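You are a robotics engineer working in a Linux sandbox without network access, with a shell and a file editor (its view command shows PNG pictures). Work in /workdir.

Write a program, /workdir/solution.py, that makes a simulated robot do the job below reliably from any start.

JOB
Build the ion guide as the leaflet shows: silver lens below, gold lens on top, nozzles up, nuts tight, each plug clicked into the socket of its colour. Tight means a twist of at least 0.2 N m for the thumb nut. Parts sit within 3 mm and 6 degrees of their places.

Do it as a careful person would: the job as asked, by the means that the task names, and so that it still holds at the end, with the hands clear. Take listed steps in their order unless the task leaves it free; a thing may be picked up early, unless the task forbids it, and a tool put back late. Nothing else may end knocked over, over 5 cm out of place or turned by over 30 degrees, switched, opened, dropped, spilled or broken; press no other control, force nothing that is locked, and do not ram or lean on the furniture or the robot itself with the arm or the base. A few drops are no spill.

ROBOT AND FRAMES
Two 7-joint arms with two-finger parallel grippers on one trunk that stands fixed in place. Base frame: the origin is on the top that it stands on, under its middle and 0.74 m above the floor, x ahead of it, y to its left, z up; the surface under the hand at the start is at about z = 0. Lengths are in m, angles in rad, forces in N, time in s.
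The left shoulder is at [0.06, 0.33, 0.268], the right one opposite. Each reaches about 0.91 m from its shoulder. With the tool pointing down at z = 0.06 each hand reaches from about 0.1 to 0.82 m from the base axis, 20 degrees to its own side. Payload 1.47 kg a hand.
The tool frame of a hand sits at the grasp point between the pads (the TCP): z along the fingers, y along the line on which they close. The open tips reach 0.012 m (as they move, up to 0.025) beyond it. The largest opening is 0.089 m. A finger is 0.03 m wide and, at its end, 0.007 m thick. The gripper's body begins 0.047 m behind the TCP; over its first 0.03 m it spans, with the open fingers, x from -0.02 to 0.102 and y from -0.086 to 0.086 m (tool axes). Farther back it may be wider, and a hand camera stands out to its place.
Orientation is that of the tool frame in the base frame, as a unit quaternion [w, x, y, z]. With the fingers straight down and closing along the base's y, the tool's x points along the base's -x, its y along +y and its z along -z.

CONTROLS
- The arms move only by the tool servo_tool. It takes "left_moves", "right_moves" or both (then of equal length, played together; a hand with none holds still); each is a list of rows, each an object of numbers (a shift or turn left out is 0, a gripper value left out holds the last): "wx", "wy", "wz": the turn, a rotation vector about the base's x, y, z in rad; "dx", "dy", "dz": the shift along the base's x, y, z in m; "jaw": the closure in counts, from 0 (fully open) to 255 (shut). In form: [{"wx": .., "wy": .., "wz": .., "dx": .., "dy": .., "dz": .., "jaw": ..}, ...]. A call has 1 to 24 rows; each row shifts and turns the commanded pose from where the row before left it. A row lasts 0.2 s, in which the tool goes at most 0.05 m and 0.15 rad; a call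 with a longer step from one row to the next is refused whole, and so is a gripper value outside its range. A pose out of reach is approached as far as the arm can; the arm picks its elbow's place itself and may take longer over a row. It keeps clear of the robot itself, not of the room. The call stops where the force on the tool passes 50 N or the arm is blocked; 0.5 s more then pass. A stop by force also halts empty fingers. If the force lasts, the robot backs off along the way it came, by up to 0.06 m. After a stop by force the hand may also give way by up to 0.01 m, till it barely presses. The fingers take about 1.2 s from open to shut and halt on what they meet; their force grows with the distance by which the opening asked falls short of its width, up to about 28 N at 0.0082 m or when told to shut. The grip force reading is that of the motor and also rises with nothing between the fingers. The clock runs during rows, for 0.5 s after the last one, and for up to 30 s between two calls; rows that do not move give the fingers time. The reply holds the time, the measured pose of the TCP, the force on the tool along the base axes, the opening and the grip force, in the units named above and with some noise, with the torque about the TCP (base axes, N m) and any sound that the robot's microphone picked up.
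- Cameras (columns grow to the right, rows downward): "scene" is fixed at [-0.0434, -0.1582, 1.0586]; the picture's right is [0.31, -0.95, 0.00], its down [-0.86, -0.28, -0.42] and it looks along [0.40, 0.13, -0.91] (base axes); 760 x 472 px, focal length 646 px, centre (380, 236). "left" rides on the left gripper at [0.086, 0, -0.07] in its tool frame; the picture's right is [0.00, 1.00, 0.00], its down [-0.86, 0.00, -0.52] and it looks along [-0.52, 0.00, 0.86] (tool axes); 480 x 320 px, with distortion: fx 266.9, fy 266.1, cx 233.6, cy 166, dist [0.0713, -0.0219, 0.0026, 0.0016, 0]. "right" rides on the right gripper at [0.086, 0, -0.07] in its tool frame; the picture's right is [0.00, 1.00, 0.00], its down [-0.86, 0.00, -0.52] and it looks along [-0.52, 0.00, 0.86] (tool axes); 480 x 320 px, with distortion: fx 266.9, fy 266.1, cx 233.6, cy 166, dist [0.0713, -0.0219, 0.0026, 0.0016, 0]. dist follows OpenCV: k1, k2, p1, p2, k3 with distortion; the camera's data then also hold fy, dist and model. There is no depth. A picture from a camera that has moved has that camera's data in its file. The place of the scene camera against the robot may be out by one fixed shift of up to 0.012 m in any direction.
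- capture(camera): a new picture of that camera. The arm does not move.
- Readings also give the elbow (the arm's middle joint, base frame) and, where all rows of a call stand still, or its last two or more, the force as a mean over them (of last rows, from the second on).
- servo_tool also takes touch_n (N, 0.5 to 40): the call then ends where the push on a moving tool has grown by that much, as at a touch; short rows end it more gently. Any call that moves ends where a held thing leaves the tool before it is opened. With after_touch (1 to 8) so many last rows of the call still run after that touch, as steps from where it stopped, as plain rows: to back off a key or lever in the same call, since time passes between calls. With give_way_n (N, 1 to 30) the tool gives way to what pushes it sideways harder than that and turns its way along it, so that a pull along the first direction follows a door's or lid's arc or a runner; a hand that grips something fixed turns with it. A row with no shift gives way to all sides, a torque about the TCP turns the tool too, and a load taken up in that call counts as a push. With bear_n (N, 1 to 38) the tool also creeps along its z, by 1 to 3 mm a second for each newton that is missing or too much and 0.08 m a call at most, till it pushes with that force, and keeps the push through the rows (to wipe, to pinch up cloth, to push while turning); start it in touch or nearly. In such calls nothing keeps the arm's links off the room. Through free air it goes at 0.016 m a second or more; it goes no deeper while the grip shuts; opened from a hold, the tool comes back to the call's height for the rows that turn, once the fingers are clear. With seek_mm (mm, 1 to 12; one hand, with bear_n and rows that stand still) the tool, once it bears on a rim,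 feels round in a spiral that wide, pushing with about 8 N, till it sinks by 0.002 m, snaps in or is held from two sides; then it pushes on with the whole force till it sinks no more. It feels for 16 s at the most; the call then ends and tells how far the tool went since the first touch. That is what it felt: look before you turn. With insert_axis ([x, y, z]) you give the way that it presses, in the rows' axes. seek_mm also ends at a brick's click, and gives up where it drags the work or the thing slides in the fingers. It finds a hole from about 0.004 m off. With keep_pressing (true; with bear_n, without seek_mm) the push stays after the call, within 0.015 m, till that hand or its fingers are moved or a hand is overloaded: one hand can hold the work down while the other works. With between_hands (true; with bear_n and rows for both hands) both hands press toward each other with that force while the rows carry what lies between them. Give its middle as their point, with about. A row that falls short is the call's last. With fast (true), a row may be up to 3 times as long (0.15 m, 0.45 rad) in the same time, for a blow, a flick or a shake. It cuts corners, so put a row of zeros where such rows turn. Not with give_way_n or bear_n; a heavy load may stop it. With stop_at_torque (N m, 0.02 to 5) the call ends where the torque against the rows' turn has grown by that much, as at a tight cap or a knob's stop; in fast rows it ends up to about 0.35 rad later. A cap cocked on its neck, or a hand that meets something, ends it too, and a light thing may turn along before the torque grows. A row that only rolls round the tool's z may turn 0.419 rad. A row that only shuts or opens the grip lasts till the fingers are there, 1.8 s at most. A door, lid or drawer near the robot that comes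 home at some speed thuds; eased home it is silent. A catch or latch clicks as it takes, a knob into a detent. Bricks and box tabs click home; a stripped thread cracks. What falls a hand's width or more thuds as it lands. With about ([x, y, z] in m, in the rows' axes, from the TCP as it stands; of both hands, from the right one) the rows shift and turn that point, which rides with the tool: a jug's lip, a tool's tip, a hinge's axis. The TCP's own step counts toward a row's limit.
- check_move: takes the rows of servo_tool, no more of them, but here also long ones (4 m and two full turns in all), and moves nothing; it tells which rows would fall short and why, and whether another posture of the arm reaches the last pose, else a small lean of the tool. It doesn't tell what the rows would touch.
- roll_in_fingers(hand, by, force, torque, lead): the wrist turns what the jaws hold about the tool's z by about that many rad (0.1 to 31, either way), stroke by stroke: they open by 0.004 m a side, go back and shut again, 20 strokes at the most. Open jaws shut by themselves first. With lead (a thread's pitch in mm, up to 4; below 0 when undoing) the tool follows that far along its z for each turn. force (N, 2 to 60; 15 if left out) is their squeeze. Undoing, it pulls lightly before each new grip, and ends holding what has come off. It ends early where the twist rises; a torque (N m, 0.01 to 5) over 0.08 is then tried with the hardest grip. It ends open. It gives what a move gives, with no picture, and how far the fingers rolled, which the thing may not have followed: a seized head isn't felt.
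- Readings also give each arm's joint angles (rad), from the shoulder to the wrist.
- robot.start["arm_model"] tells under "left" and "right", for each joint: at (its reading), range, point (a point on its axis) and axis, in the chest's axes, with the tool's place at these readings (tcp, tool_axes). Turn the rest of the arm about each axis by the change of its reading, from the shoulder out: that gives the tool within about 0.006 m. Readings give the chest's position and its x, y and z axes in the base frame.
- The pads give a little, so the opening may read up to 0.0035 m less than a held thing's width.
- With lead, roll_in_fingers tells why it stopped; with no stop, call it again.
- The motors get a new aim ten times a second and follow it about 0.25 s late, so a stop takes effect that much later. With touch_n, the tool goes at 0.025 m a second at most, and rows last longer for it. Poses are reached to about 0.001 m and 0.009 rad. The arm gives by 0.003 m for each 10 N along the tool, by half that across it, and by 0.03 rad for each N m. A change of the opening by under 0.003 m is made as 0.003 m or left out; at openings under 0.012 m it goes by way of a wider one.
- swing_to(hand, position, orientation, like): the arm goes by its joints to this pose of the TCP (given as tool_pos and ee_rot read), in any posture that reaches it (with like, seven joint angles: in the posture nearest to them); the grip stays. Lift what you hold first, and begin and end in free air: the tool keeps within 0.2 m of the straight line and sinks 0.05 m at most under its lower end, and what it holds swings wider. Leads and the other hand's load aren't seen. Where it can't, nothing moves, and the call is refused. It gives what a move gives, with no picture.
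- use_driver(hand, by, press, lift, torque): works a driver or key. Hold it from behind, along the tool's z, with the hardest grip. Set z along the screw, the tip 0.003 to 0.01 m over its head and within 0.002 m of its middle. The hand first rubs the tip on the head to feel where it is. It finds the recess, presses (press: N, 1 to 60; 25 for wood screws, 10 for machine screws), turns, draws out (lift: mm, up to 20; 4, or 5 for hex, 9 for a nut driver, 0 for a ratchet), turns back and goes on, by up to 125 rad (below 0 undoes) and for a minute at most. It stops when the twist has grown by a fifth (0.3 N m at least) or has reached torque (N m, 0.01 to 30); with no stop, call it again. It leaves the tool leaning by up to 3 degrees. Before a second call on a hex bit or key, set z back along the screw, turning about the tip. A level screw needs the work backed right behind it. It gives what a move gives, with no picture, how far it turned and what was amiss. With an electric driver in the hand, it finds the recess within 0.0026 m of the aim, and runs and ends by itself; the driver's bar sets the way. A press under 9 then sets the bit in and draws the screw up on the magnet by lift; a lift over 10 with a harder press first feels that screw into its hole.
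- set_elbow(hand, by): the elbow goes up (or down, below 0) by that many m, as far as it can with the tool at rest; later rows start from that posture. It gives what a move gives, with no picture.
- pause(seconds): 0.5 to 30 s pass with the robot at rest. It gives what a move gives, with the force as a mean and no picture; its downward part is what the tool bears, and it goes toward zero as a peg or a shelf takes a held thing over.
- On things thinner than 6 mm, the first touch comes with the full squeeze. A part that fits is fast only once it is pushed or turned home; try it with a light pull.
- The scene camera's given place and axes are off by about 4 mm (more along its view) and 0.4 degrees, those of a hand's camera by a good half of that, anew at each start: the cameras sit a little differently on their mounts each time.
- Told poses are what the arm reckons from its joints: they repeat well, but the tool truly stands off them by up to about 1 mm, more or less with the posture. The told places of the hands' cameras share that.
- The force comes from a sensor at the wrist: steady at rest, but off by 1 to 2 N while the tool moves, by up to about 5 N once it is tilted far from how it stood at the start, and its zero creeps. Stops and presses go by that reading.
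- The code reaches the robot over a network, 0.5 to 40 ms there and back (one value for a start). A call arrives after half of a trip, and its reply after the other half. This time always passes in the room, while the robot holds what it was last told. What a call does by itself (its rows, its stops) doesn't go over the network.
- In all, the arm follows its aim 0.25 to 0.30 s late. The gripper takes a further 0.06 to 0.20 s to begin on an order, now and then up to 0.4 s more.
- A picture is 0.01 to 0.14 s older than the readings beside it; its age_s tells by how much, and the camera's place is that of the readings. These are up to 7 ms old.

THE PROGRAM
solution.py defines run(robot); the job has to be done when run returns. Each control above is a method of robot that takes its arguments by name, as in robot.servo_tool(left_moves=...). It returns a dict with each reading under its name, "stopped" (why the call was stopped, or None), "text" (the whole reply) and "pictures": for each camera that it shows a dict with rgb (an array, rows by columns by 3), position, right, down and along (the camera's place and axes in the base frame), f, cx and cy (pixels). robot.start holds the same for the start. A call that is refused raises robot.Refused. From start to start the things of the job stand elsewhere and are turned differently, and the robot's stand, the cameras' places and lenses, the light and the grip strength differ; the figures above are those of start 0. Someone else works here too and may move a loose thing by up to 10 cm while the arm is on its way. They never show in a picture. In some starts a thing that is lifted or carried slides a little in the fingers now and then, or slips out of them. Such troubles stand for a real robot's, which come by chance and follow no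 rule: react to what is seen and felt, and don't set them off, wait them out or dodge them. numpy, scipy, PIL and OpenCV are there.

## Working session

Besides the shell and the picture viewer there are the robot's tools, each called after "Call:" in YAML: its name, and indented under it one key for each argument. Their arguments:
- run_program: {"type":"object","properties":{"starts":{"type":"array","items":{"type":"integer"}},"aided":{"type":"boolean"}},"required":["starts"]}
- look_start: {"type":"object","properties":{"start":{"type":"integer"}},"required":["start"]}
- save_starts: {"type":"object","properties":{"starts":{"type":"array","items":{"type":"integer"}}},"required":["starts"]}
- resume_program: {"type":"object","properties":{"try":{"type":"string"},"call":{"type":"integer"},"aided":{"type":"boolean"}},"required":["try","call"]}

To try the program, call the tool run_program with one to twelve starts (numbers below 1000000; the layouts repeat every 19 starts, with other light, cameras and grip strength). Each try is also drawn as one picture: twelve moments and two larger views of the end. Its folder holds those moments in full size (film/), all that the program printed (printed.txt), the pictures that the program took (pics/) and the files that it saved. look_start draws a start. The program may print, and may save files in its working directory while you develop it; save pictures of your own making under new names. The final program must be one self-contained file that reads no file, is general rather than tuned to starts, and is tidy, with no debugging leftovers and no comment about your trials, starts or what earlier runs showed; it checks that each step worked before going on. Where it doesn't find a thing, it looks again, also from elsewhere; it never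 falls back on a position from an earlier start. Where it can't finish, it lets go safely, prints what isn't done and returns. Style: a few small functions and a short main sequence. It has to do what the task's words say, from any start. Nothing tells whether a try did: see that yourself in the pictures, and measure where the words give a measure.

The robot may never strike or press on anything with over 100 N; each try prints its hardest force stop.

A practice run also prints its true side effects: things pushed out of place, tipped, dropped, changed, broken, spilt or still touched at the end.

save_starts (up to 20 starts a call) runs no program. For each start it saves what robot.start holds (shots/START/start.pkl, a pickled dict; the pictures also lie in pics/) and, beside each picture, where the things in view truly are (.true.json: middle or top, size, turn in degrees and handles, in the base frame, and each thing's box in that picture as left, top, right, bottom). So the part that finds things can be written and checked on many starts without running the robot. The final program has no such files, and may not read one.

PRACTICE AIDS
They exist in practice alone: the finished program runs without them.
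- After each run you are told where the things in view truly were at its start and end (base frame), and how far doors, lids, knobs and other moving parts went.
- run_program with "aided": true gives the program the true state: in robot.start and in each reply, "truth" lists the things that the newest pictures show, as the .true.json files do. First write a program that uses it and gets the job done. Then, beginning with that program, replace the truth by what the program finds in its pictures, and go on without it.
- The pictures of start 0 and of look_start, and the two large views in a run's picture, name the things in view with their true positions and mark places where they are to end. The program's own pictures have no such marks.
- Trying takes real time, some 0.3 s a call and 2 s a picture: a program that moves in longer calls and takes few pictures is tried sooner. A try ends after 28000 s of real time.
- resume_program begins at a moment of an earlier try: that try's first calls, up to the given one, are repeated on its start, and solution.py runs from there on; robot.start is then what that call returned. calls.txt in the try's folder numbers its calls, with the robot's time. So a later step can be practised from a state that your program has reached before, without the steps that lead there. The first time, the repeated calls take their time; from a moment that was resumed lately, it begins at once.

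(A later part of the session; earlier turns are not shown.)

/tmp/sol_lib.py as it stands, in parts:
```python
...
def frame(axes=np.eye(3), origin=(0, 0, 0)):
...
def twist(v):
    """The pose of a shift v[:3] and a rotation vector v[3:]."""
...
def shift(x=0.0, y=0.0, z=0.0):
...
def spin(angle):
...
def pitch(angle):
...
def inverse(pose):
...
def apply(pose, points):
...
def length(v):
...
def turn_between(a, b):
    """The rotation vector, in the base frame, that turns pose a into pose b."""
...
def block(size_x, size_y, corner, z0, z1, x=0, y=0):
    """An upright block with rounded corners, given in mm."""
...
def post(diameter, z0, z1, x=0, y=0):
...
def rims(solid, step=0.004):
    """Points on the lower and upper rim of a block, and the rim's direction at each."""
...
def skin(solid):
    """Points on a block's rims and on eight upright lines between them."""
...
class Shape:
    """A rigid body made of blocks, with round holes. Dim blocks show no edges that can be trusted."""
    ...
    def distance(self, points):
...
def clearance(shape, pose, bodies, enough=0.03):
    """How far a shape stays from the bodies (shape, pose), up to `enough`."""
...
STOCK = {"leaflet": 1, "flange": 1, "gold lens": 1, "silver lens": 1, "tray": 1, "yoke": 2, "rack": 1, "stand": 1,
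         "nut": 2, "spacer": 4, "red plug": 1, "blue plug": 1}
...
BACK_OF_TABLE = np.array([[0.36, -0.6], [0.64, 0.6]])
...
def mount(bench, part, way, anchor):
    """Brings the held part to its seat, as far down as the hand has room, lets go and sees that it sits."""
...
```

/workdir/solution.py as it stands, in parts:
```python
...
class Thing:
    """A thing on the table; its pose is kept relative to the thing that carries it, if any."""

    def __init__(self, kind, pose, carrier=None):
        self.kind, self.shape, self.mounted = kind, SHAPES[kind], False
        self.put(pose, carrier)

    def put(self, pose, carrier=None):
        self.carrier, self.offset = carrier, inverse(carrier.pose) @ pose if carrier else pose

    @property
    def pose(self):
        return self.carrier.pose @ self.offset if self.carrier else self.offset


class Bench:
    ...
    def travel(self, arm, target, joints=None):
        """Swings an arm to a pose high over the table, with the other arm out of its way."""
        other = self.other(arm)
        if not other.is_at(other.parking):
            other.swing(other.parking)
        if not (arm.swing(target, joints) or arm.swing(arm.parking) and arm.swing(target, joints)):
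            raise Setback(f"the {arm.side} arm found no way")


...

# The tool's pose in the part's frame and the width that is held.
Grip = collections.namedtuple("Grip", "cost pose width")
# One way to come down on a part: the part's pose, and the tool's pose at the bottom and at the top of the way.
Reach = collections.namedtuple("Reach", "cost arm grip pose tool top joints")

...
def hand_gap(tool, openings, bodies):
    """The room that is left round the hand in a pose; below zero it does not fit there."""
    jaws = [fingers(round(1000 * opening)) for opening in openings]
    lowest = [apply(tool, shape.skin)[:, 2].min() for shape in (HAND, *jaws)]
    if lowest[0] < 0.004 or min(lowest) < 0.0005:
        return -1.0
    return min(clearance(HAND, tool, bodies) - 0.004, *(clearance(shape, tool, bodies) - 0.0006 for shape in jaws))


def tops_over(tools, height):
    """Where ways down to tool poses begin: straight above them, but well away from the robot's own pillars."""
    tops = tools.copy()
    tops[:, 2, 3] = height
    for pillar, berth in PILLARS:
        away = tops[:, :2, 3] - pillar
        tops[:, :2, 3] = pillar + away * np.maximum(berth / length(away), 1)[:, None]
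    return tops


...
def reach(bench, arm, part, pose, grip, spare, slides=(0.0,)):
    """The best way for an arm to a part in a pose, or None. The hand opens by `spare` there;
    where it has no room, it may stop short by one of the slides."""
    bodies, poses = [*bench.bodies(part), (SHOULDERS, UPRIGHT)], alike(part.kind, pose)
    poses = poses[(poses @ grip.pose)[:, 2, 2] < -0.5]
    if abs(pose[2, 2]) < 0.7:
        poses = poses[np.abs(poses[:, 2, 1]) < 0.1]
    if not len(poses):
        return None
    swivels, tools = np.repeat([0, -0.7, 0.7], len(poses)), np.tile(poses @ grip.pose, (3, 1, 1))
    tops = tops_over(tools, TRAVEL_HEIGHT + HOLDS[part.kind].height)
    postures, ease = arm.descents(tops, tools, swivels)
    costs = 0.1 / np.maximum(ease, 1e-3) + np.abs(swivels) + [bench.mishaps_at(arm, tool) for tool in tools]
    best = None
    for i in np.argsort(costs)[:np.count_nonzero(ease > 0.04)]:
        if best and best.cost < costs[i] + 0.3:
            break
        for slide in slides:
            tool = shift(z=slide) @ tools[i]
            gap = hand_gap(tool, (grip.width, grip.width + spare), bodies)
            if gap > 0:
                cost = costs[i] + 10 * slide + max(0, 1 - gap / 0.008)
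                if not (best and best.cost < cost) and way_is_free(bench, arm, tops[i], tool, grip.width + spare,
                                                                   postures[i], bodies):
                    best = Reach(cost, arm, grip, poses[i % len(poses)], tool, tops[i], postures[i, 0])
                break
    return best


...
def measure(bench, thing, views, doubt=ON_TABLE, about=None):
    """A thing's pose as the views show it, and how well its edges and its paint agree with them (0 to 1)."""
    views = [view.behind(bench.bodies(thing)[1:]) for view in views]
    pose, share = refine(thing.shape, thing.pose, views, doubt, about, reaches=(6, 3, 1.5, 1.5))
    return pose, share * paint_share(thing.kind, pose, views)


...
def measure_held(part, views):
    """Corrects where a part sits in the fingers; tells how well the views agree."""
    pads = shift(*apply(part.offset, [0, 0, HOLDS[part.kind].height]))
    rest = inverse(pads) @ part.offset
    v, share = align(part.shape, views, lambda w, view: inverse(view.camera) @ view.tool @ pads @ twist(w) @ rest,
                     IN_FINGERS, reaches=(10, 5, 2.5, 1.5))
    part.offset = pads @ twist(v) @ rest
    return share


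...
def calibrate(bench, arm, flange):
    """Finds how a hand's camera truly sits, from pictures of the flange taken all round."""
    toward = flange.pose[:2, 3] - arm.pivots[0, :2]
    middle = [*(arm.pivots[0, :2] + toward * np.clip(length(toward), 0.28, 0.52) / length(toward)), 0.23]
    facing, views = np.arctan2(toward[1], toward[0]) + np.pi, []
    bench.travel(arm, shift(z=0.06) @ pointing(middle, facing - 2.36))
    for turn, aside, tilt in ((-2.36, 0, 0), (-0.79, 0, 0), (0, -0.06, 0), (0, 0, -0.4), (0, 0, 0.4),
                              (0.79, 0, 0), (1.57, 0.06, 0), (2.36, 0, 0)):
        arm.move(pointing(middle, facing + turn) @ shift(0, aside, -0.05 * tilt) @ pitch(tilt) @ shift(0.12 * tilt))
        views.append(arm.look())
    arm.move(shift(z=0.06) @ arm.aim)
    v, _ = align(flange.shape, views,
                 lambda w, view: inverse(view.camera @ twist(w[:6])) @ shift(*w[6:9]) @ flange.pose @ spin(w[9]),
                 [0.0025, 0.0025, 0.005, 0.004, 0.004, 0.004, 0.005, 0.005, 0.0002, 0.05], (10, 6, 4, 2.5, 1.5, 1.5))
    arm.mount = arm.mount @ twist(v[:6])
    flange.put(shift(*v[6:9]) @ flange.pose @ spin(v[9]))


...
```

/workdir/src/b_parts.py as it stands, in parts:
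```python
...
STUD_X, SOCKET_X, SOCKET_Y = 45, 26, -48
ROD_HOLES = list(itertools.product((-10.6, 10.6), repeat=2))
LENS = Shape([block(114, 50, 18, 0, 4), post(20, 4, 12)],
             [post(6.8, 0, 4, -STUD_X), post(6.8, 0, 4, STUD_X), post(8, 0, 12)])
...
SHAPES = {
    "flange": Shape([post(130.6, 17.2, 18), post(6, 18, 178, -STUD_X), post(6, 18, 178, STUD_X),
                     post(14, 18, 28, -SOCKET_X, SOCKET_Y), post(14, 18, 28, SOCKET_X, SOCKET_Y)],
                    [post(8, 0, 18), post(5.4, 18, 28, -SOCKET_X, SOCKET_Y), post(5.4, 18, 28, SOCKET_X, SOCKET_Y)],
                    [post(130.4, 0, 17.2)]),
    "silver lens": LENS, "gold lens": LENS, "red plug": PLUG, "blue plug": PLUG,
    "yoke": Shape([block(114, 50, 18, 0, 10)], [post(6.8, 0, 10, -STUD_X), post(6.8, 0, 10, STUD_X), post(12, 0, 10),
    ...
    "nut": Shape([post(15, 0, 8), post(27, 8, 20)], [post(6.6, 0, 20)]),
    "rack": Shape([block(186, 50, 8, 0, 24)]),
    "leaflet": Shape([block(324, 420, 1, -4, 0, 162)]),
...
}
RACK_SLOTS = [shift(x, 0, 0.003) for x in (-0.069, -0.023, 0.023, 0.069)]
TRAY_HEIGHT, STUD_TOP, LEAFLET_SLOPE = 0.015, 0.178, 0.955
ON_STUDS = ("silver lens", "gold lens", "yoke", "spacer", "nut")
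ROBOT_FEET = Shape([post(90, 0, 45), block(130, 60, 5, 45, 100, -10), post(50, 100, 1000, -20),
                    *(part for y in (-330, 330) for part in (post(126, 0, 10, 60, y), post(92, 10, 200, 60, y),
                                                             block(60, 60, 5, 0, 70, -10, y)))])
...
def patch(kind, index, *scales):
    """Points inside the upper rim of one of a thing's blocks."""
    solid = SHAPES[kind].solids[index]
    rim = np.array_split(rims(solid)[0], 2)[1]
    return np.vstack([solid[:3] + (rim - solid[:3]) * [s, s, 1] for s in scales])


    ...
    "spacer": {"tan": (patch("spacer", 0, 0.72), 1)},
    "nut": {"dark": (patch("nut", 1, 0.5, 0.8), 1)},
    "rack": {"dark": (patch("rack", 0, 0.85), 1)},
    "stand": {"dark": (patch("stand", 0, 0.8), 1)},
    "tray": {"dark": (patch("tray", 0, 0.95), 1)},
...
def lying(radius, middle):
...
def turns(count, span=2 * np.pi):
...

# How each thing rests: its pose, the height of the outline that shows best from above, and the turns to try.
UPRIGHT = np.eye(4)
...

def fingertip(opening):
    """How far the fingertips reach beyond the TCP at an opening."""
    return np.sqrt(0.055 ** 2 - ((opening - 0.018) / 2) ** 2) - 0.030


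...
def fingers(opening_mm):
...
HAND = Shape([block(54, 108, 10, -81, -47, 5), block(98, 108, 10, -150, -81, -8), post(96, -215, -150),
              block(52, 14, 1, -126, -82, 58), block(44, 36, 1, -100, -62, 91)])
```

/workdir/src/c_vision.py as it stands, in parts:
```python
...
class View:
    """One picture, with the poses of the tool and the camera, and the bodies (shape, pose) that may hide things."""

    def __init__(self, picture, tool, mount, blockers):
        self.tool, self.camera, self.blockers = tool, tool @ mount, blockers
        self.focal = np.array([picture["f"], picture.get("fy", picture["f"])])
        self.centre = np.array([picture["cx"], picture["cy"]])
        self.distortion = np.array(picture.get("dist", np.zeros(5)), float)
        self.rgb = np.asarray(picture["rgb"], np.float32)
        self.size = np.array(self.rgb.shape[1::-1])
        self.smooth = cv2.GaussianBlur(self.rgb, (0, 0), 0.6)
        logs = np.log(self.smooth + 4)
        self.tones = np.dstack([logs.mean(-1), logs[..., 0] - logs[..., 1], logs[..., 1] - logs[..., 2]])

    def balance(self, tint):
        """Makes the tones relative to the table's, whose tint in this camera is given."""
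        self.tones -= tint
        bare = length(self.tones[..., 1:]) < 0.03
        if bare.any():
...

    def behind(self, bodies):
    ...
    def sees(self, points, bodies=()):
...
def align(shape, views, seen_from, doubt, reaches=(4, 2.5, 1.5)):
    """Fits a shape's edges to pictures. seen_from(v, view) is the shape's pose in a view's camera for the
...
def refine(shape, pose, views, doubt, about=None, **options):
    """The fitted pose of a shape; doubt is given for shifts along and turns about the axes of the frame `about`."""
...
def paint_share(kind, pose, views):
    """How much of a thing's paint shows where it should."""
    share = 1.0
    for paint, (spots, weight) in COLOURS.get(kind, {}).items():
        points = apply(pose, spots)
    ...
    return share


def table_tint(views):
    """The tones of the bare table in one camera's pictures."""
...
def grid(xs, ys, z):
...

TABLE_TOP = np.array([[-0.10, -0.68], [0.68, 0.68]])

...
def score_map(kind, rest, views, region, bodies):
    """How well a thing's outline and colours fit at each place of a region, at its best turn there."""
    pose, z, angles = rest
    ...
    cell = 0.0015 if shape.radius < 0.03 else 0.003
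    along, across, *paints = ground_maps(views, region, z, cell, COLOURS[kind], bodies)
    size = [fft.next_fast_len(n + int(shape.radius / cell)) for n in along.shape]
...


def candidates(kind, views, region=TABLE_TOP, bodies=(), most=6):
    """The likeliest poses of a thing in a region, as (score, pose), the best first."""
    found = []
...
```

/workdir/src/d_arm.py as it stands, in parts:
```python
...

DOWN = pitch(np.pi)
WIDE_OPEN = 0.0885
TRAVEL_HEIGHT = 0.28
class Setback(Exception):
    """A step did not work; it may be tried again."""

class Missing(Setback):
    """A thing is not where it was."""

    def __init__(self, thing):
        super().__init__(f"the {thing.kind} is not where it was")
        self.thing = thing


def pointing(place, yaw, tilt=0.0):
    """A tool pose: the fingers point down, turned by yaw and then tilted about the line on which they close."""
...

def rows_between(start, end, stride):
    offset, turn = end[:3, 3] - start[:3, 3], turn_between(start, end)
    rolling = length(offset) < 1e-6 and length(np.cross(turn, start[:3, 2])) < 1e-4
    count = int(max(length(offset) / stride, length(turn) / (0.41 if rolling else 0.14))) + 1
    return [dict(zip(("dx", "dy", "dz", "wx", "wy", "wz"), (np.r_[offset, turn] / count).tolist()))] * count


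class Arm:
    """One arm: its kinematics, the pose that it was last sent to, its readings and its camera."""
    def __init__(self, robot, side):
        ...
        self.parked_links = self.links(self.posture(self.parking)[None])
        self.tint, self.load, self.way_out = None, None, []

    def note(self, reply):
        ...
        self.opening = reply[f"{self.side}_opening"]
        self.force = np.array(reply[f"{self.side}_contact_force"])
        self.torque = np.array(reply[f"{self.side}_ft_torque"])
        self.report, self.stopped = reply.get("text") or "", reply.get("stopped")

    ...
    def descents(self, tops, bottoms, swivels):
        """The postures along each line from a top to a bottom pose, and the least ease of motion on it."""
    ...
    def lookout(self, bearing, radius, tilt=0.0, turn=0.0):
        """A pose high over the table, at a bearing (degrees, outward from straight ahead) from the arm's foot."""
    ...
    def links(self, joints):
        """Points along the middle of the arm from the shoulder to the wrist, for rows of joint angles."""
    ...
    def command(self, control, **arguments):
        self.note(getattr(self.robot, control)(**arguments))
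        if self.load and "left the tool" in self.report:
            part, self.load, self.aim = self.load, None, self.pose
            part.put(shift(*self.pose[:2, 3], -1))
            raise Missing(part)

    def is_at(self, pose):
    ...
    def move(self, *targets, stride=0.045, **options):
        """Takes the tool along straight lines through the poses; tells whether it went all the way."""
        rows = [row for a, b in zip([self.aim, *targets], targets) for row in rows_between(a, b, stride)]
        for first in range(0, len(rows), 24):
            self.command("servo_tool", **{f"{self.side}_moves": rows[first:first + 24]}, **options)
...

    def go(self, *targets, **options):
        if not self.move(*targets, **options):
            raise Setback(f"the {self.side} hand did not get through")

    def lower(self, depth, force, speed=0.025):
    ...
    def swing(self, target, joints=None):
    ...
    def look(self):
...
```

View /tmp/v.png

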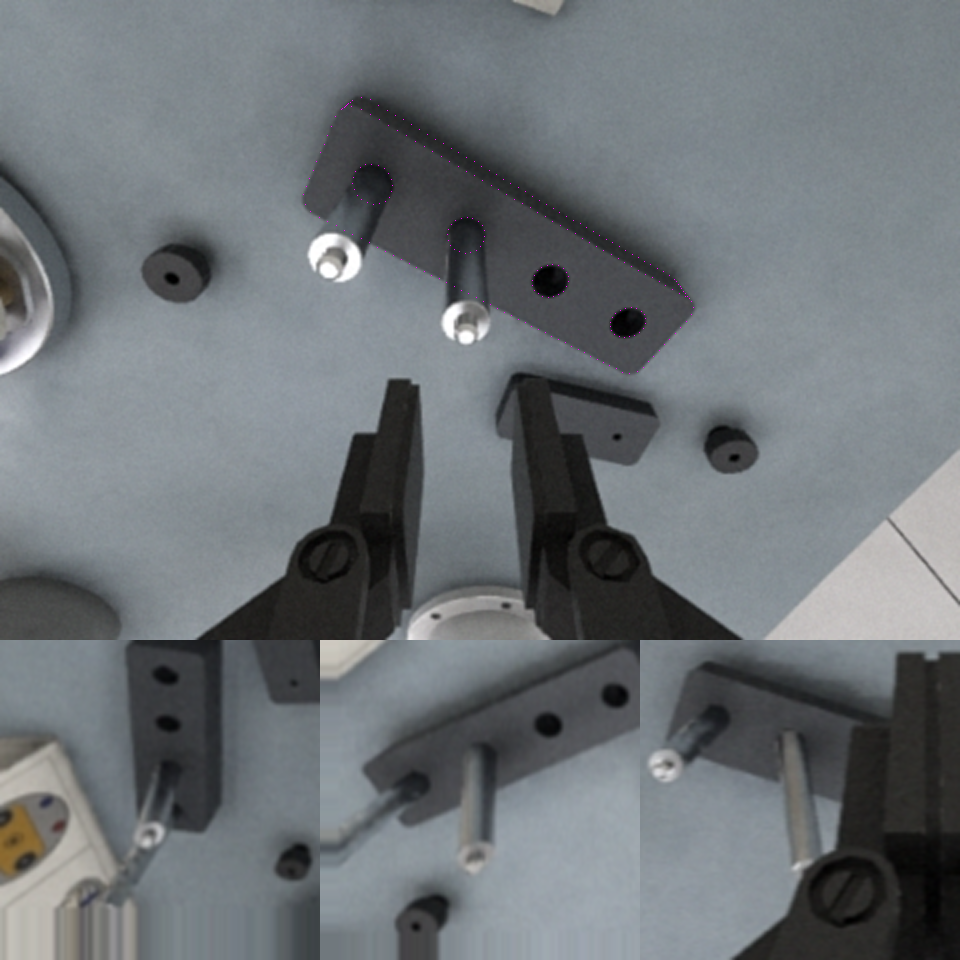

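```bash
cd /workdir && mkdir -p old && cp -r src old/src_016 && python - <<'E'
import re
def sub(path, a, b, count=1):
    s=open(path).read(); assert a in s, (path,a); open(path,'w').write(s.replace(a,b,count))
B='src/b_parts.py'
sub(B,'''    "rack": Shape([block(186, 50, 8, 0, 24)]),''','''    "rack": Shape([block(186, 50, 8, 0, 24)], [post(17, 3, 24, x) for x in RACK_BORES]),''')
sub(B,'''ROD_HOLES = list(itertools.product((-10.6, 10.6), repeat=2))
''','''ROD_HOLES, RACK_BORES = list(itertools.product((-10.6, 10.6), repeat=2)), (-69, -23, 23, 69)
''')
sub(B,'''RACK_SLOTS = [shift(x, 0, 0.003) for x in (-0.069, -0.023, 0.023, 0.069)]
''','''STOCK = ["leaflet", "flange", "gold lens", "silver lens", "tray", *["yoke"] * 2, "rack", "stand",
         *["nut"] * 2, *["spacer"] * 4, "red plug", "blue plug"]
RACK_SLOTS = [shift(x / 1000, 0, 0.003) for x in RACK_BORES]
''')
sub(B,'''    """Points inside the upper rim of one of a thing's blocks."""
    solid = SHAPES[kind].solids[index]
    rim = np.array_split(rims(solid)[0], 2)[1]
    return np.vstack([solid[:3] + (rim - solid[:3]) * [s, s, 1] for s in scales])''','''    """Rings of points inside one of a thing's blocks."""
    solid = SHAPES[kind].solids[index]
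    rim = np.array_split(rims(solid)[0], 2)[1]
    return np.vstack([solid[:3] + (rim - solid[:3]) * [s, s, 0.5] for s in scales])''')
sub(B,'''    "nut": {"dark": (patch("nut", 1, 0.5, 0.8), 1)},
''','''    "nut": {"dark": (patch("nut", 1, 0.5, 0.8), 1)},
    "rod": {},
''')
s=open(B).read()
a=s.index('# How each thing rests'); b=s.index('def fingertip')
s=s[:a]+'''# How each thing may rest, the usual way first: its pose, the height of the outline that shows best from above,
# and the turns to try.
UPRIGHT, UPSIDE_DOWN = np.eye(4), twist([0, 0, 0, np.pi, 0, 0])
LENS_RESTS = [(shift(z=z), z + 0.004, turns(30, np.pi)) for z in (TRAY_HEIGHT, 0)]
PLUG_RESTS = [(lying(0.007, 0.021), 0.007, turns(18)), (shift(z=0.033) @ UPSIDE_DOWN, 0.024, [0])]
RESTS = {
    "leaflet": [(pitch(-LEAFLET_SLOPE), 0.0, np.radians(np.arange(-24, 25, 2)))],
    "flange": [(UPRIGHT, 0.018, turns(48))],
    "tray": [(UPRIGHT, 0.004, turns(36, np.pi))],
    "rack": [(UPRIGHT, 0.024, turns(45, np.pi))],
    "stand": [(UPRIGHT, 0.014, turns(24, np.pi))],
    "silver lens": LENS_RESTS, "gold lens": LENS_RESTS, "red plug": PLUG_RESTS, "blue plug": PLUG_RESTS,
    "yoke": [(UPRIGHT, 0.010, turns(30, np.pi))],
    "nut": [(UPRIGHT, 0.020, [0]), (shift(z=0.020) @ UPSIDE_DOWN, 0.012, [0]), (lying(0.0135, 0.014), 0.0135, turns(18))],
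    "spacer": [(UPRIGHT, 0.012, [0]), (lying(0.0085, 0.006), 0.0085, turns(12, np.pi))],
    "rod": [(shift(z=z) @ lying(0.008, 0.054), z + 0.008, turns(36, np.pi)) for z in (0, 0.012, 0.024)],
}
LEANING_IN_BORE = shift(0.023, 0, 0.058) @ pitch(0.54) @ shift(z=-0.054)


'''+s[b:]
open(B,'w').write(s)

C='src/c_vision.py'
sub(C,'''    """One picture, with the poses of the tool and the camera, and the bodies (shape, pose) that may hide things."""

    def __init__(self, picture, tool, mount, blockers):
        self.tool, self.camera, self.blockers = tool, tool @ mount, blockers
''','''    """One picture, with the tool's pose, the camera's pose on it and the bodies (shape, pose) that may hide things."""

    def __init__(self, picture, tool, mount, blockers):
        self.tool, self.mount, self.blockers = tool, mount, blockers
''')
sub(C,'''    def balance(self, tint):''','''    @property
    def camera(self):
        return self.tool @ self.mount

    def balance(self, tint):''')
sub(C,'COLOURS.get(kind, {})','COLOURS[kind]')
s=open(C).read()
a=s.index('def candidates')
s=s[:a]+'''def candidates(kind, rest, views, bodies, most):
    """The likeliest poses of a thing that rests in a certain way, as (score, pose)."""
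    region = BACK_OF_TABLE if kind == "leaflet" else TABLE_TOP
    scores, angles, cell = score_map(kind, rest, views, region, bodies)
    rows, columns = np.indices(scores.shape)
    for _ in range(most):
        row, column = np.unravel_index(scores.argmax(), scores.shape)
        place = region[0] + cell * np.array([column, row])
        yield float(scores[row, column]), shift(*place) @ spin(angles[row, column]) @ rest[0]
        scores[np.hypot(rows - row, columns - column) * cell < min(0.8 * SHAPES[kind].radius, 0.04)] = 0
'''
s=s.replace('''TABLE_TOP = np.array([[-0.10, -0.68], [0.68, 0.68]])''','''TABLE_TOP, BACK_OF_TABLE = np.array([[-0.10, -0.68], [0.68, 0.68]]), np.array([[0.36, -0.6], [0.64, 0.6]])''')
open(C,'w').write(s)

D='src/d_arm.py'
sub(D,'''class Missing(Setback):
    """A thing is not where it was."""

    def __init__(self, thing):
        super().__init__(f"the {thing.kind} is not where it was")
        self.thing = thing
''','''class Blocked(Setback):
    """An arm can't take the way that was chosen for it."""


class Missing(Setback):
    """A thing is not where it should be."""

    def __init__(self, thing):
        super().__init__(f"the {thing.kind} is not where it should be")
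        self.thing = thing
''')
sub(D,'''def rows_between(start, end, stride):
    offset, turn = end[:3, 3] - start[:3, 3], turn_between(start, end)
    rolling = length(offset) < 1e-6 and length(np.cross(turn, start[:3, 2])) < 1e-4
    count = int(max(length(offset) / stride, length(turn) / (0.41 if rolling else 0.14))) + 1
    return [dict(zip(("dx", "dy", "dz", "wx", "wy", "wz"), (np.r_[offset, turn] / count).tolist()))] * count
''','''def rows_through(poses, stride):
    """Servo rows, none longer than the stride, along straight lines through some poses."""
    rows = []
    for start, end in zip(poses, poses[1:]):
        step = np.r_[end[:3, 3] - start[:3, 3], turn_between(start, end)]
        count = int(max(length(step[:3]) / stride, length(step[3:]) / 0.14)) + 1
        rows += [dict(zip(("dx", "dy", "dz", "wx", "wy", "wz"), (step / count).tolist()))] * count
    return rows
''')
sub(D,'''        self.tint, self.load, self.way_out = None, None, []
''','''        self.tint, self.load, self.grip, self.way_out, self.sounds = None, None, None, None, []
''')
sub(D,'''        self.force = np.array(reply[f"{self.side}_contact_force"])
        self.torque = np.array(reply[f"{self.side}_ft_torque"])
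''','')
sub(D,'''        self.note(getattr(self.robot, control)(**arguments))
        if self.load and "left the tool" in self.report:
            part, self.load, self.aim = self.load, None, self.pose
            part.put(shift(*self.pose[:2, 3], -1))
            raise Missing(part)
''','''        reply = getattr(self.robot, control)(**arguments)
        self.note(reply)
        self.sounds.append(str(reply.get("heard")))
        if self.load and ("left the tool" in self.report or self.opening < self.grip.width - 0.005):
            part, self.load, self.aim = self.load, None, self.pose
            part.put(NOWHERE)
            raise Missing(part)
''')
sub(D,'''        rows = [row for a, b in zip([self.aim, *targets], targets) for row in rows_between(a, b, stride)]
''','''        rows = rows_through([self.aim, *targets], stride)
''')
sub(D,'''            raise Setback(f"the {self.side} hand did not get through")
''','''            raise Blocked(f"the {self.side} hand did not get through")

    def could_go(self, *targets):
        reply = self.robot.check_move(**{f"{self.side}_moves": rows_through([self.aim, *targets], 1.0)})
        return f"{self.side} hand would fall short" not in reply
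''')
sub(D,'''DOWN = pitch(np.pi)
''','''DOWN, NOWHERE = pitch(np.pi), shift(z=-10)
''')
E
cat > src/e_bench.py <<'E'


# ---------------------------------------------------------------- what stands where

class Thing:
    """A thing on the table; its pose is kept relative to the thing or hand that carries it, if any."""

    def __init__(self, kind, pose=NOWHERE, carrier=None):
        self.kind, self.shape, self.mounted, self.strayed = kind, SHAPES[kind], False, False
        self.put(pose, carrier)

    def put(self, pose, carrier=None):
        self.carrier, self.offset = carrier, inverse(carrier.pose) @ pose if carrier else pose

    @property
    def pose(self):
        return self.carrier.pose @ self.offset if self.carrier else self.offset

    @property
    def lost(self):
        return self.pose[2, 3] < -1

    @contextlib.contextmanager
    def supposed_at(self, pose):
        kept = self.carrier, self.offset
        self.put(pose)
        try:
            yield
        finally:
            self.carrier, self.offset = kept


class Bench:
    """The two arms, the things on the table, and the ways that turned out to be blocked."""

    def __init__(self, robot):
        self.arms = [Arm(robot, side) for side in ("left", "right")]
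        self.things, self.dead_ends, self.last_way = [Thing(kind) for kind in STOCK], [], None
        self.flange, self.rack = self.all("flange")[0], self.all("rack")[0]
        self.things += [Thing("rod", self.rack.pose @ slot, self.rack) for slot in RACK_SLOTS]

    def other(self, arm):
        return self.arms[arm is self.arms[0]]

    def all(self, kind, mounted=False):
        return [thing for thing in self.things if thing.kind == kind and thing.mounted == mounted]

    def bodies(self, *left_out):
        """The robot's feet, then all that stands on the table, as (shape, pose)."""
        standing = (thing for thing in self.things if thing not in left_out and thing.carrier not in self.arms)
        return [(ROBOT_FEET, UPRIGHT), *((thing.shape, thing.pose) for thing in standing if not thing.lost)]

    def free_slots(self, rod):
        taken = [other.offset[0, 3] for other in self.things if other.carrier is self.rack and other is not rod]
        return [self.rack.pose @ slot for slot in RACK_SLOTS if all(abs(slot[0, 3] - x) > 0.02 for x in taken)]

    def is_dead_end(self, arm, tool):
        return any(arm is way.arm and length(tool[:3, 3] - way.tool[:3, 3]) < 0.04
                   and length(turn_between(tool, way.tool)) < 0.5 for way in self.dead_ends)

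    def travel(self, arm, target, joints=None):
        """Swings an arm to a pose high over the table, with the other arm out of its way."""
        other = self.other(arm)
        if not other.is_at(other.parking):
            other.swing(other.parking)
        if not (arm.swing(target, joints) or arm.swing(arm.parking) and arm.swing(target, joints)):
            raise Blocked(f"the {arm.side} arm found no way")
E
cat > src/f_plan.py <<'E'


# ---------------------------------------------------------------- choosing how to hold and where to reach

# A part's width, the height on its axis where the pads close, how far the fingertips may reach below that,
# the hand's best and greatest tilt at the part's seat, and the number of turns that leave the part the same.
Hold = collections.namedtuple("Hold", "width height depths best_tilt most_tilt symmetry")
LENS_HOLD = Hold(0.050, 0.002, (0.006, 0.0025), 0.0, 0.1, 2)
PLUG_HOLD = Hold(0.014, 0.022, (0.0058,), -0.6, 0.85, 24)
HOLDS = {
    "silver lens": LENS_HOLD, "gold lens": LENS_HOLD, "red plug": PLUG_HOLD, "blue plug": PLUG_HOLD,
    "yoke": Hold(0.050, 0.005, (0.004,), 0.0, 0.1, 2),
    "spacer": Hold(0.017, 0.006, (0.005,), 0.8, 0.85, 24),
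    "rod": Hold(0.008, 0.104, (0.004,), 0.0, 0.2, 24),
    "nut": Hold(0.027, 0.014, (0.008,), 0.0, 0.85, 24),
}
TILTS = (0.0, 0.3, -0.3, 0.6, -0.6, 0.8, -0.8, 0.97, -0.97)
SPARE_OPENING, RELEASE_OPENING, HOVER = 0.014, 0.008, 0.05
SHOULDERS = Shape([post(140, 200, 340, 60, y) for y in (-330, 330)])
PILLARS = [((0.06, 0.33), 0.2), ((0.06, -0.33), 0.2), ((-0.02, 0.0), 0.14)]

# The tool's pose in the part's frame, the width that is held, and whether the part can be mounted that way.
Grip = collections.namedtuple("Grip", "cost pose width fits_seat")
# One way to come down on a part: the part's pose, and the tool's pose at the bottom and at the top of the way.
Reach = collections.namedtuple("Reach", "cost arm grip pose tool top joints")


def holding_points(part):
    """Where a part can be held: (whether that is only a makeshift, point, turn of the hand, width, depths)."""
    hold, lies = HOLDS[part.kind], abs(part.pose[2, 2]) < 0.95
    point, yaws = np.array([0, 0, hold.height]), (0, np.pi)[:1 + lies]
    if part.kind == "rod" and abs(part.pose[2, 2]) < 0.7:
        return [(True, [0, 0, 0.075], yaw, 0.016, (0.007,)) for yaw in yaws]
    points = [(False, point, yaw, hold.width, hold.depths) for yaw in yaws]
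    if hold.symmetry == 2:
        points += [(True, point + [x, 0, 0], 0, hold.width, hold.depths) for x in (-0.028, 0.028)]
    elif abs(part.pose[2, 2]) < 0.1:
        points += [(True, part.shape.middle, yaw + np.pi / 2, 2 * part.shape.extent[2], hold.depths) for yaw in yaws]
    return points


def grips(part):
    """The grips that can take a part as it rests; a tilted pad has its lowest corner under the point that is held."""
    hold, across = HOLDS[part.kind], part.pose[:3, 1]
    ahead = np.cross(across, [0, 0, 1]) / length(across[:2])
    level = frame(np.c_[ahead, across, np.cross(ahead, across)])
    for makeshift, point, yaw, width, depths in holding_points(part):
        for tilt, depth in itertools.product(TILTS, depths):
            side, corner = np.copysign(0.015, tilt), max(1 - abs(tilt) / 0.8, 0) ** 2
            pose = (inverse(part.pose) @ shift(*apply(part.pose, point)) @ level @ spin(yaw)
                    @ pointing([side * corner, 0, -depth], 0, tilt) @ shift(side, 0, -fingertip(width)))
            seat_tilt = np.arctan2(pose[2, 0], -pose[2, 2])
            fits_seat = not makeshift and abs(seat_tilt) < hold.most_tilt
            cost = 1.5 * abs(seat_tilt - hold.best_tilt) if fits_seat else 1 + makeshift + abs(tilt)
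            yield Grip(cost + 2 * depths.index(depth), pose, width, fits_seat)


def alike(kind, pose, grip):
    """The poses in which a part looks the same and can be held from above with level jaws."""
    poses = np.array([pose @ spin(angle) for angle in turns(HOLDS[kind].symmetry)])
    slope = np.abs(poses[:, 2, 1])
    return poses[((poses @ grip.pose)[:, 2, 2] < -0.5) & (slope < slope.min() + 0.1)]


def hand_gap(tool, openings, bodies):
    """The room that is left round the hand in a pose; below zero it does not fit there."""
    jaws = [fingers(round(1000 * opening)) for opening in openings]
    lowest = [apply(tool, shape.skin)[:, 2].min() for shape in (HAND, *jaws)]
    if lowest[0] < 0.004 or min(lowest) < -0.001:
        return -1.0
    return min(clearance(HAND, tool, bodies) - 0.004, *(clearance(shape, tool, bodies) - 0.0006 for shape in jaws))


def crowding(tool):
    """Grows from 0 to 1 as the hand nears the robot's own feet."""
    return 1 - min(clearance(shape, tool, [(ROBOT_FEET, UPRIGHT)], 0.05) for shape in (HAND, fingers(60))) / 0.05


def tops_over(tools, height):
    """Where ways down to tool poses begin: straight above them, but well away from the robot's own pillars."""
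    tops = tools.copy()
    tops[:, 2, 3] = height
    for pillar, berth in PILLARS:
        away = tops[:, :2, 3] - pillar
        tops[:, :2, 3] = pillar + away * np.maximum(berth / length(away), 1)[:, None]
    return tops


def way_is_free(bench, way, opening, postures, bodies):
    points, hover = way.arm.links(postures), shift(z=HOVER) @ way.tool
    return (points[:, 2].min() > 0.08 and length(points[:, None] - bench.other(way.arm).parked_links).min() > 0.15
            and all(shape.distance(apply(inverse(pose), points)).min() > 0.065 for shape, pose in bodies[1:-1])
            and all(hand_gap(hover + share * (way.top - hover), [opening], bodies) > 0
                    for share in np.linspace(0, 1, 5)))


def reach(bench, arm, part, pose, grip, spare, slides=(0.0,)):
    """The best way for an arm to a part in a pose, or None. The hand opens by `spare` there;
    where it has no room, it may stop short by one of the slides."""
    bodies, poses = [*bench.bodies(part), (SHOULDERS, UPRIGHT)], alike(part.kind, pose, grip)
    if not len(poses):
        return None
    swivels, tools = np.repeat([0, -0.7, 0.7], len(poses)), np.tile(poses @ grip.pose, (3, 1, 1))
    tops = tops_over(tools, TRAVEL_HEIGHT + HOLDS[part.kind].height)
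    postures, ease = arm.descents(tops, tools, swivels)
    costs, best = 0.1 / np.maximum(ease, 1e-3) + np.abs(swivels), None
    for i in np.argsort(costs)[:np.count_nonzero(ease > 0.04)]:
        if best and best.cost < costs[i] + 0.3:
            break
        for slide in slides:
            tool = shift(z=slide) @ tools[i]
            gap = hand_gap(tool, (grip.width, grip.width + spare), bodies)
            if gap > 0:
                cost = costs[i] + 10 * slide + max(0, 1 - gap / 0.008) + 2 * crowding(tool)
                way = Reach(cost, arm, grip, poses[i % len(poses)], tool, tops[i], postures[i, 0])
                if (not (best and best.cost < cost) and not bench.is_dead_end(arm, tool)
                        and way_is_free(bench, way, grip.width + spare, postures[i], bodies)):
                    best = way
                break
    return best


def takings(bench, part, options):
    """The reaches that can take a part with one of the grips, the better grips first."""
    for grip, arm in itertools.product(sorted(options, key=lambda grip: grip.cost), bench.arms):
        take = reach(bench, arm, part, part.pose, grip, SPARE_OPENING)
        if take:
            yield take


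def way_to_seat(bench, arm, part, grip, seat):
    """The best reach that brings a part, held in a grip, to its seat or far down the studs, or None."""
    slides = np.arange(0, max((STUD_TOP - 0.055 - seat[2, 3]) * (part.kind in ON_STUDS), 0.001), 0.008)
    return reach(bench, arm, part, seat, grip, RELEASE_OPENING, slides) if grip.fits_seat else None


def taking_for_seat(bench, part, seat):
    """The best reach that takes a part so that it can go straight to its seat, or None."""
    best, best_cost = None, np.inf
    for take in takings(bench, part, [grip for grip in grips(part) if grip.fits_seat]):
        if best_cost < take.grip.cost + 2:
            break
        leave = way_to_seat(bench, take.arm, part, take.grip, seat)
        if leave and take.grip.cost + take.cost + leave.cost < best_cost:
            best, best_cost = take, take.grip.cost + take.cost + leave.cost
    return best


def free_spots(bench, part):
    """Resting poses for a part: in the rack, or on the bare table, the roomiest and easiest to reach first."""
    if part.kind == "rod":
        yield from bench.free_slots(part)
    points = grid(np.arange(0.14, 0.45, 0.02), np.arange(-0.5, 0.51, 0.02), 0.005).reshape(-1, 3)
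    room = np.min([shape.distance(apply(inverse(pose), points)) for shape, pose in bench.bodies(part)], 0)
    merit = np.minimum(room - part.shape.radius, 0.06) - 0.1 * length(points - [0.3, 0, 0])
    for pillar, berth in PILLARS:
        merit -= 0.4 * np.maximum(berth + 0.05 - length(points[:, :2] - pillar), 0)
    for _ in range(8):
        best = merit.argmax()
        for rest, _, angles in RESTS[part.kind] * bool(room[best] > part.shape.radius + 0.005):
            if apply(rest, part.shape.skin)[:, 2].min() < 0.001:
                yield from (shift(*points[best, :2]) @ spin(angle) @ rest for angle in angles[::len(angles) // 6 or 1])
        merit[length(points - points[best]) < 0.07] = -1


def way_aside(bench, arm, part, grip, seat=None):
    """A reach that sets a part, held in a grip, on a free spot from which it can be taken to a seat, or None."""
    for spot in free_spots(bench, part):
        leave = reach(bench, arm, part, spot, grip, RELEASE_OPENING)
        with part.supposed_at(spot):
            if leave and (seat is None or taking_for_seat(bench, part, seat)):
                return leave
    return None


def taking_for_detour(bench, part, seat):
    """A reach that takes a part so that it can be set down where it is better to take, or None."""
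    takes = sorted(itertools.islice(takings(bench, part, grips(part)), 12), key=lambda take: take.cost + take.grip.cost)
    for goal, take in itertools.product((seat, None), takes):
        if way_aside(bench, take.arm, part, take.grip, goal):
            return take._replace(grip=take.grip._replace(fits_seat=False))
    return None
E
cat > src/g_look.py <<'E'


# ---------------------------------------------------------------- looking

# Bearing, distance, tilt and turn of a hand for each picture of a look over the table.
LOOKOUTS = [(90, 0.24, 0.05, 0), (38, 0.38, 0.3, 0), (-5, 0.43, 0.45, 0), (-38, 0.47, 0.45, 0),
            (-35, 0.28, 0.1, 0), (-68, 0.22, 0, 0), (-55, 0.27, 0.2, 1.0), (20, 0.27, 0.05, 0)]

# How far a pose may be off before a fit: shifts along and turns about x, y and z.
ON_TABLE = (0.004, 0.004, 0.0003, 0.002, 0.002, 0.1)
ASKEW = (0.004, 0.004, 0.006, 0.15, 0.15, 0.1)
FROM_ASIDE = (0.004, 0.004, 0.0015, 0.005, 0.005, 0.05)
ON_SEAT = (0.0004, 0.0004, 0.004, 0.01, 0.01, 0.01)
IN_FINGERS = (0.002, 0.0002, 0.0007, 0.003, 0.015, 0.003)


def measure(bench, thing, guess, views, doubt=ON_TABLE):
    """A thing's pose as the views show it, and how well its edges and its paint agree with them (0 to 1)."""
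    with thing.supposed_at(guess):
        views = [view.behind(bench.bodies(thing)[1:]) for view in views]
    pose, share = refine(thing.shape, guess, views, doubt, reaches=(6, 3, 1.5, 1.5))
    return pose, share * paint_share(thing.kind, pose, views)


def best_fit(bench, thing, guess, views):
    """Like measure, but tries a part with unlike ends both ways round, and one that has strayed also askew."""
    fits = [measure(bench, thing, guess, views)]
    if "plug" in thing.kind or thing.kind == "nut" and thing.strayed:
        pivot = shift(*thing.shape.solids[1, :3] if abs(guess[2, 2]) < 0.7 else thing.shape.middle)
        fits.append(measure(bench, thing, guess @ pivot @ UPSIDE_DOWN @ inverse(pivot), views))
    pose, quality = max(fits, key=lambda fit: fit[1])
    if thing.strayed and thing.kind in HOLDS and len(views) > 1:
        askew, askew_quality = measure(bench, thing, pose, views, ASKEW)
        if askew_quality > quality + 0.08:
            return askew, askew_quality
    return pose, quality


def measure_held(part, views):
    """Corrects where a part sits in the fingers; tells how well the views agree."""
    pads = shift(*apply(part.offset, [0, 0, HOLDS[part.kind].height]))
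    rest = inverse(pads) @ part.offset
    v, share = align(part.shape, views, lambda w, view: inverse(view.mount) @ pads @ twist(w) @ rest,
                     IN_FINGERS, reaches=(10, 5, 2.5, 1.5))
    part.offset = pads @ twist(v) @ rest
    return share


def survey(bench, arm, turn):
    views = []
    for bearing, radius, tilt, own_turn in LOOKOUTS:
        with contextlib.suppress(Blocked):
            bench.travel(arm, arm.lookout(bearing, radius, tilt, own_turn + turn))
            views.append(arm.look())
    if arm.tint is None:
        arm.tint = table_tint(views)
        for view in views:
            view.balance(arm.tint)
    return views


def best_views(views, thing, pose):
    points = apply(pose, thing.shape.skin[::5])
    merits = [view.sees(points).mean() / length(view.camera[:3, 3] - points.mean(0)) for view in views]
    return [views[i] for i in np.argsort(merits)[-3:]]


def guesses(bench, thing, views):
    """Poses in which a thing may be, as (how likely, pose)."""
    bodies = bench.bodies(thing)
    for rest in RESTS[thing.kind][:None if thing.strayed else 1]:
        for score, pose in candidates(thing.kind, rest, views, bodies[1:], 2 + len(bench.all(thing.kind))):
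            if thing.kind not in HOLDS or clearance(thing.shape, pose, bodies) > -0.006:
                yield score, pose
    if thing.kind == "rod" and thing.strayed:
        for slot in bench.free_slots(thing):
            yield from ((0.5, pose) for pose in [slot, *(slot @ spin(angle) @ LEANING_IN_BORE for angle in turns(20))])


def locate(bench, thing, views):
    """Finds a thing in the views, unless they show that it has stayed where it was."""
    def fit(score, guess):
        pose, quality = best_fit(bench, thing, guess, best_views(views, thing, guess))
        return np.sqrt(score * quality), pose

    least = 0.15 if thing.lost else max(0.25, fit(1.0, thing.pose)[0])
    if least < 0.45:
        merit, pose = max((fit(*guess) for guess in guesses(bench, thing, views)), key=lambda f: f[0], default=(0, 0))
        if merit > least:
            thing.put(level_across(pose) if thing.kind in HOLDS and HOLDS[thing.kind].symmetry > 2 else pose)


def level_across(pose):
    """The pose of a round part, turned about its axis until its y is level."""
    return pose @ spin(np.arctan2(pose[2, 1], pose[2, 0]))


def search(bench, views, wanted):
    """Looks over the table, from new places each time, until the wanted things are found."""
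    for turn in (None, 0.0, 0.7, -0.7):
        for arm in bench.arms:
            if turn is not None and not arm.load:
                views += survey(bench, arm, turn)
        for thing in wanted if views else ():
            locate(bench, thing, views)
        if not any(thing.lost for thing in wanted):
            return
    raise Setback("not found: " + ", ".join(thing.kind for thing in wanted if thing.lost))


def calibrate(bench, arm):
    """Finds how a hand's camera truly sits, from pictures of the flange taken all round."""
    flange, views = bench.flange, []
    toward = flange.pose[:2, 3] - arm.pivots[0, :2]
    middle = [*(arm.pivots[0, :2] + toward * np.clip(length(toward), 0.28, 0.52) / length(toward)), 0.23]
    facing = np.arctan2(toward[1], toward[0]) + np.pi
    bench.travel(arm, shift(z=0.06) @ pointing(middle, facing - 2.36))
    for turn, aside, tilt in ((-2.36, 0, 0), (-0.79, 0, 0), (0, -0.06, 0), (0, 0, -0.4), (0, 0, 0.4),
                              (0.79, 0, 0), (1.57, 0.06, 0), (2.36, 0, 0)):
        arm.move(pointing(middle, facing + turn) @ shift(0, aside, -0.05 * tilt) @ pitch(tilt) @ shift(0.12 * tilt))
        views.append(arm.look())
    arm.move(shift(z=0.06) @ arm.aim)
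    v, share = align(flange.shape, views,
                     lambda w, view: inverse(view.camera @ twist(w[:6])) @ shift(*w[6:9]) @ flange.pose @ spin(w[9]),
                     [0.0025, 0.0025, 0.005, 0.004, 0.004, 0.004, 0.005, 0.005, 0.0002, 0.05], (10, 6, 4, 2.5, 1.5, 1.5))
    if share < 0.5:
        raise Missing(flange)
    arm.mount[:], arm.calibrated = arm.mount @ twist(v[:6]), True
    flange.put(shift(*v[6:9]) @ flange.pose @ spin(v[9]))


def get_to_know(bench):
    """Finds the flange, calibrates the cameras on it and finds everything else."""
    views = []
    search(bench, views, bench.things[:2])
    for arm in reversed(bench.arms):
        if not arm.calibrated:
            calibrate(bench, arm)
    search(bench, views, bench.things)
E
sed -i 's/        self.tint, self.load, self.grip, self.way_out, self.sounds = None, None, None, None, \[\]/        self.tint, self.calibrated, self.sounds = None, False, []\n        self.load, self.grip, self.way_out = None, None, None/' src/d_arm.py; grep -n "def refine" -A7 src/c_vision.py
```

```text
114:def refine(shape, pose, views, doubt, about=None, **options):
115-    """The fitted pose of a shape; doubt is given for shifts along and turns about the axes of the frame `about`."""
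116-    about = shift(*apply(pose, shape.middle)) if about is None else about
117-    rest = inverse(about) @ pose
118-    v, share = align(shape, views, lambda w, view: inverse(view.camera) @ about @ twist(w) @ rest, doubt, **options)
119-    return about @ twist(v) @ rest, share
120-
121-
```

```bash
cd /workdir && ls -d runs/009*; grep -rn -i "roll" runs/009*/printed.txt runs/009*/log.txt 2>/dev/null | cut -c1-420 | head; grep -n "roll" runs/009*/calls.txt runs/009*/solution.py | cut -c1-250
```

```text
runs/009_start7
runs/009_start7/printed.txt:98:roll 342.7  [0.2776, 0.0492, 0.2003] [-0.2, -0.2, -0.3] [0.04, -0.02, 0.0] 0.0405 0.1 {'fingers rolled': 12.008, 'strokes': 6}
runs/009_start7/printed.txt:100:roll 393.7  [0.2778, 0.049, 0.1969] [-0.2, -0.1, -0.1] [0.02, -0.03, -0.01] 0.0393 0.0 {'fingers rolled': 12.008, 'strokes': 6}
runs/009_start7/calls.txt:262:262 342.7 s roll_in_fingers
runs/009_start7/calls.txt:264:264 393.7 s roll_in_fingers
runs/009_start7/solution.py:119:        r=b.upd(robot.roll_in_fingers(hand=h,by=12,force=15,torque=0.3,lead=1.0)); brief(r,h,'roll'); truth('nut')
```

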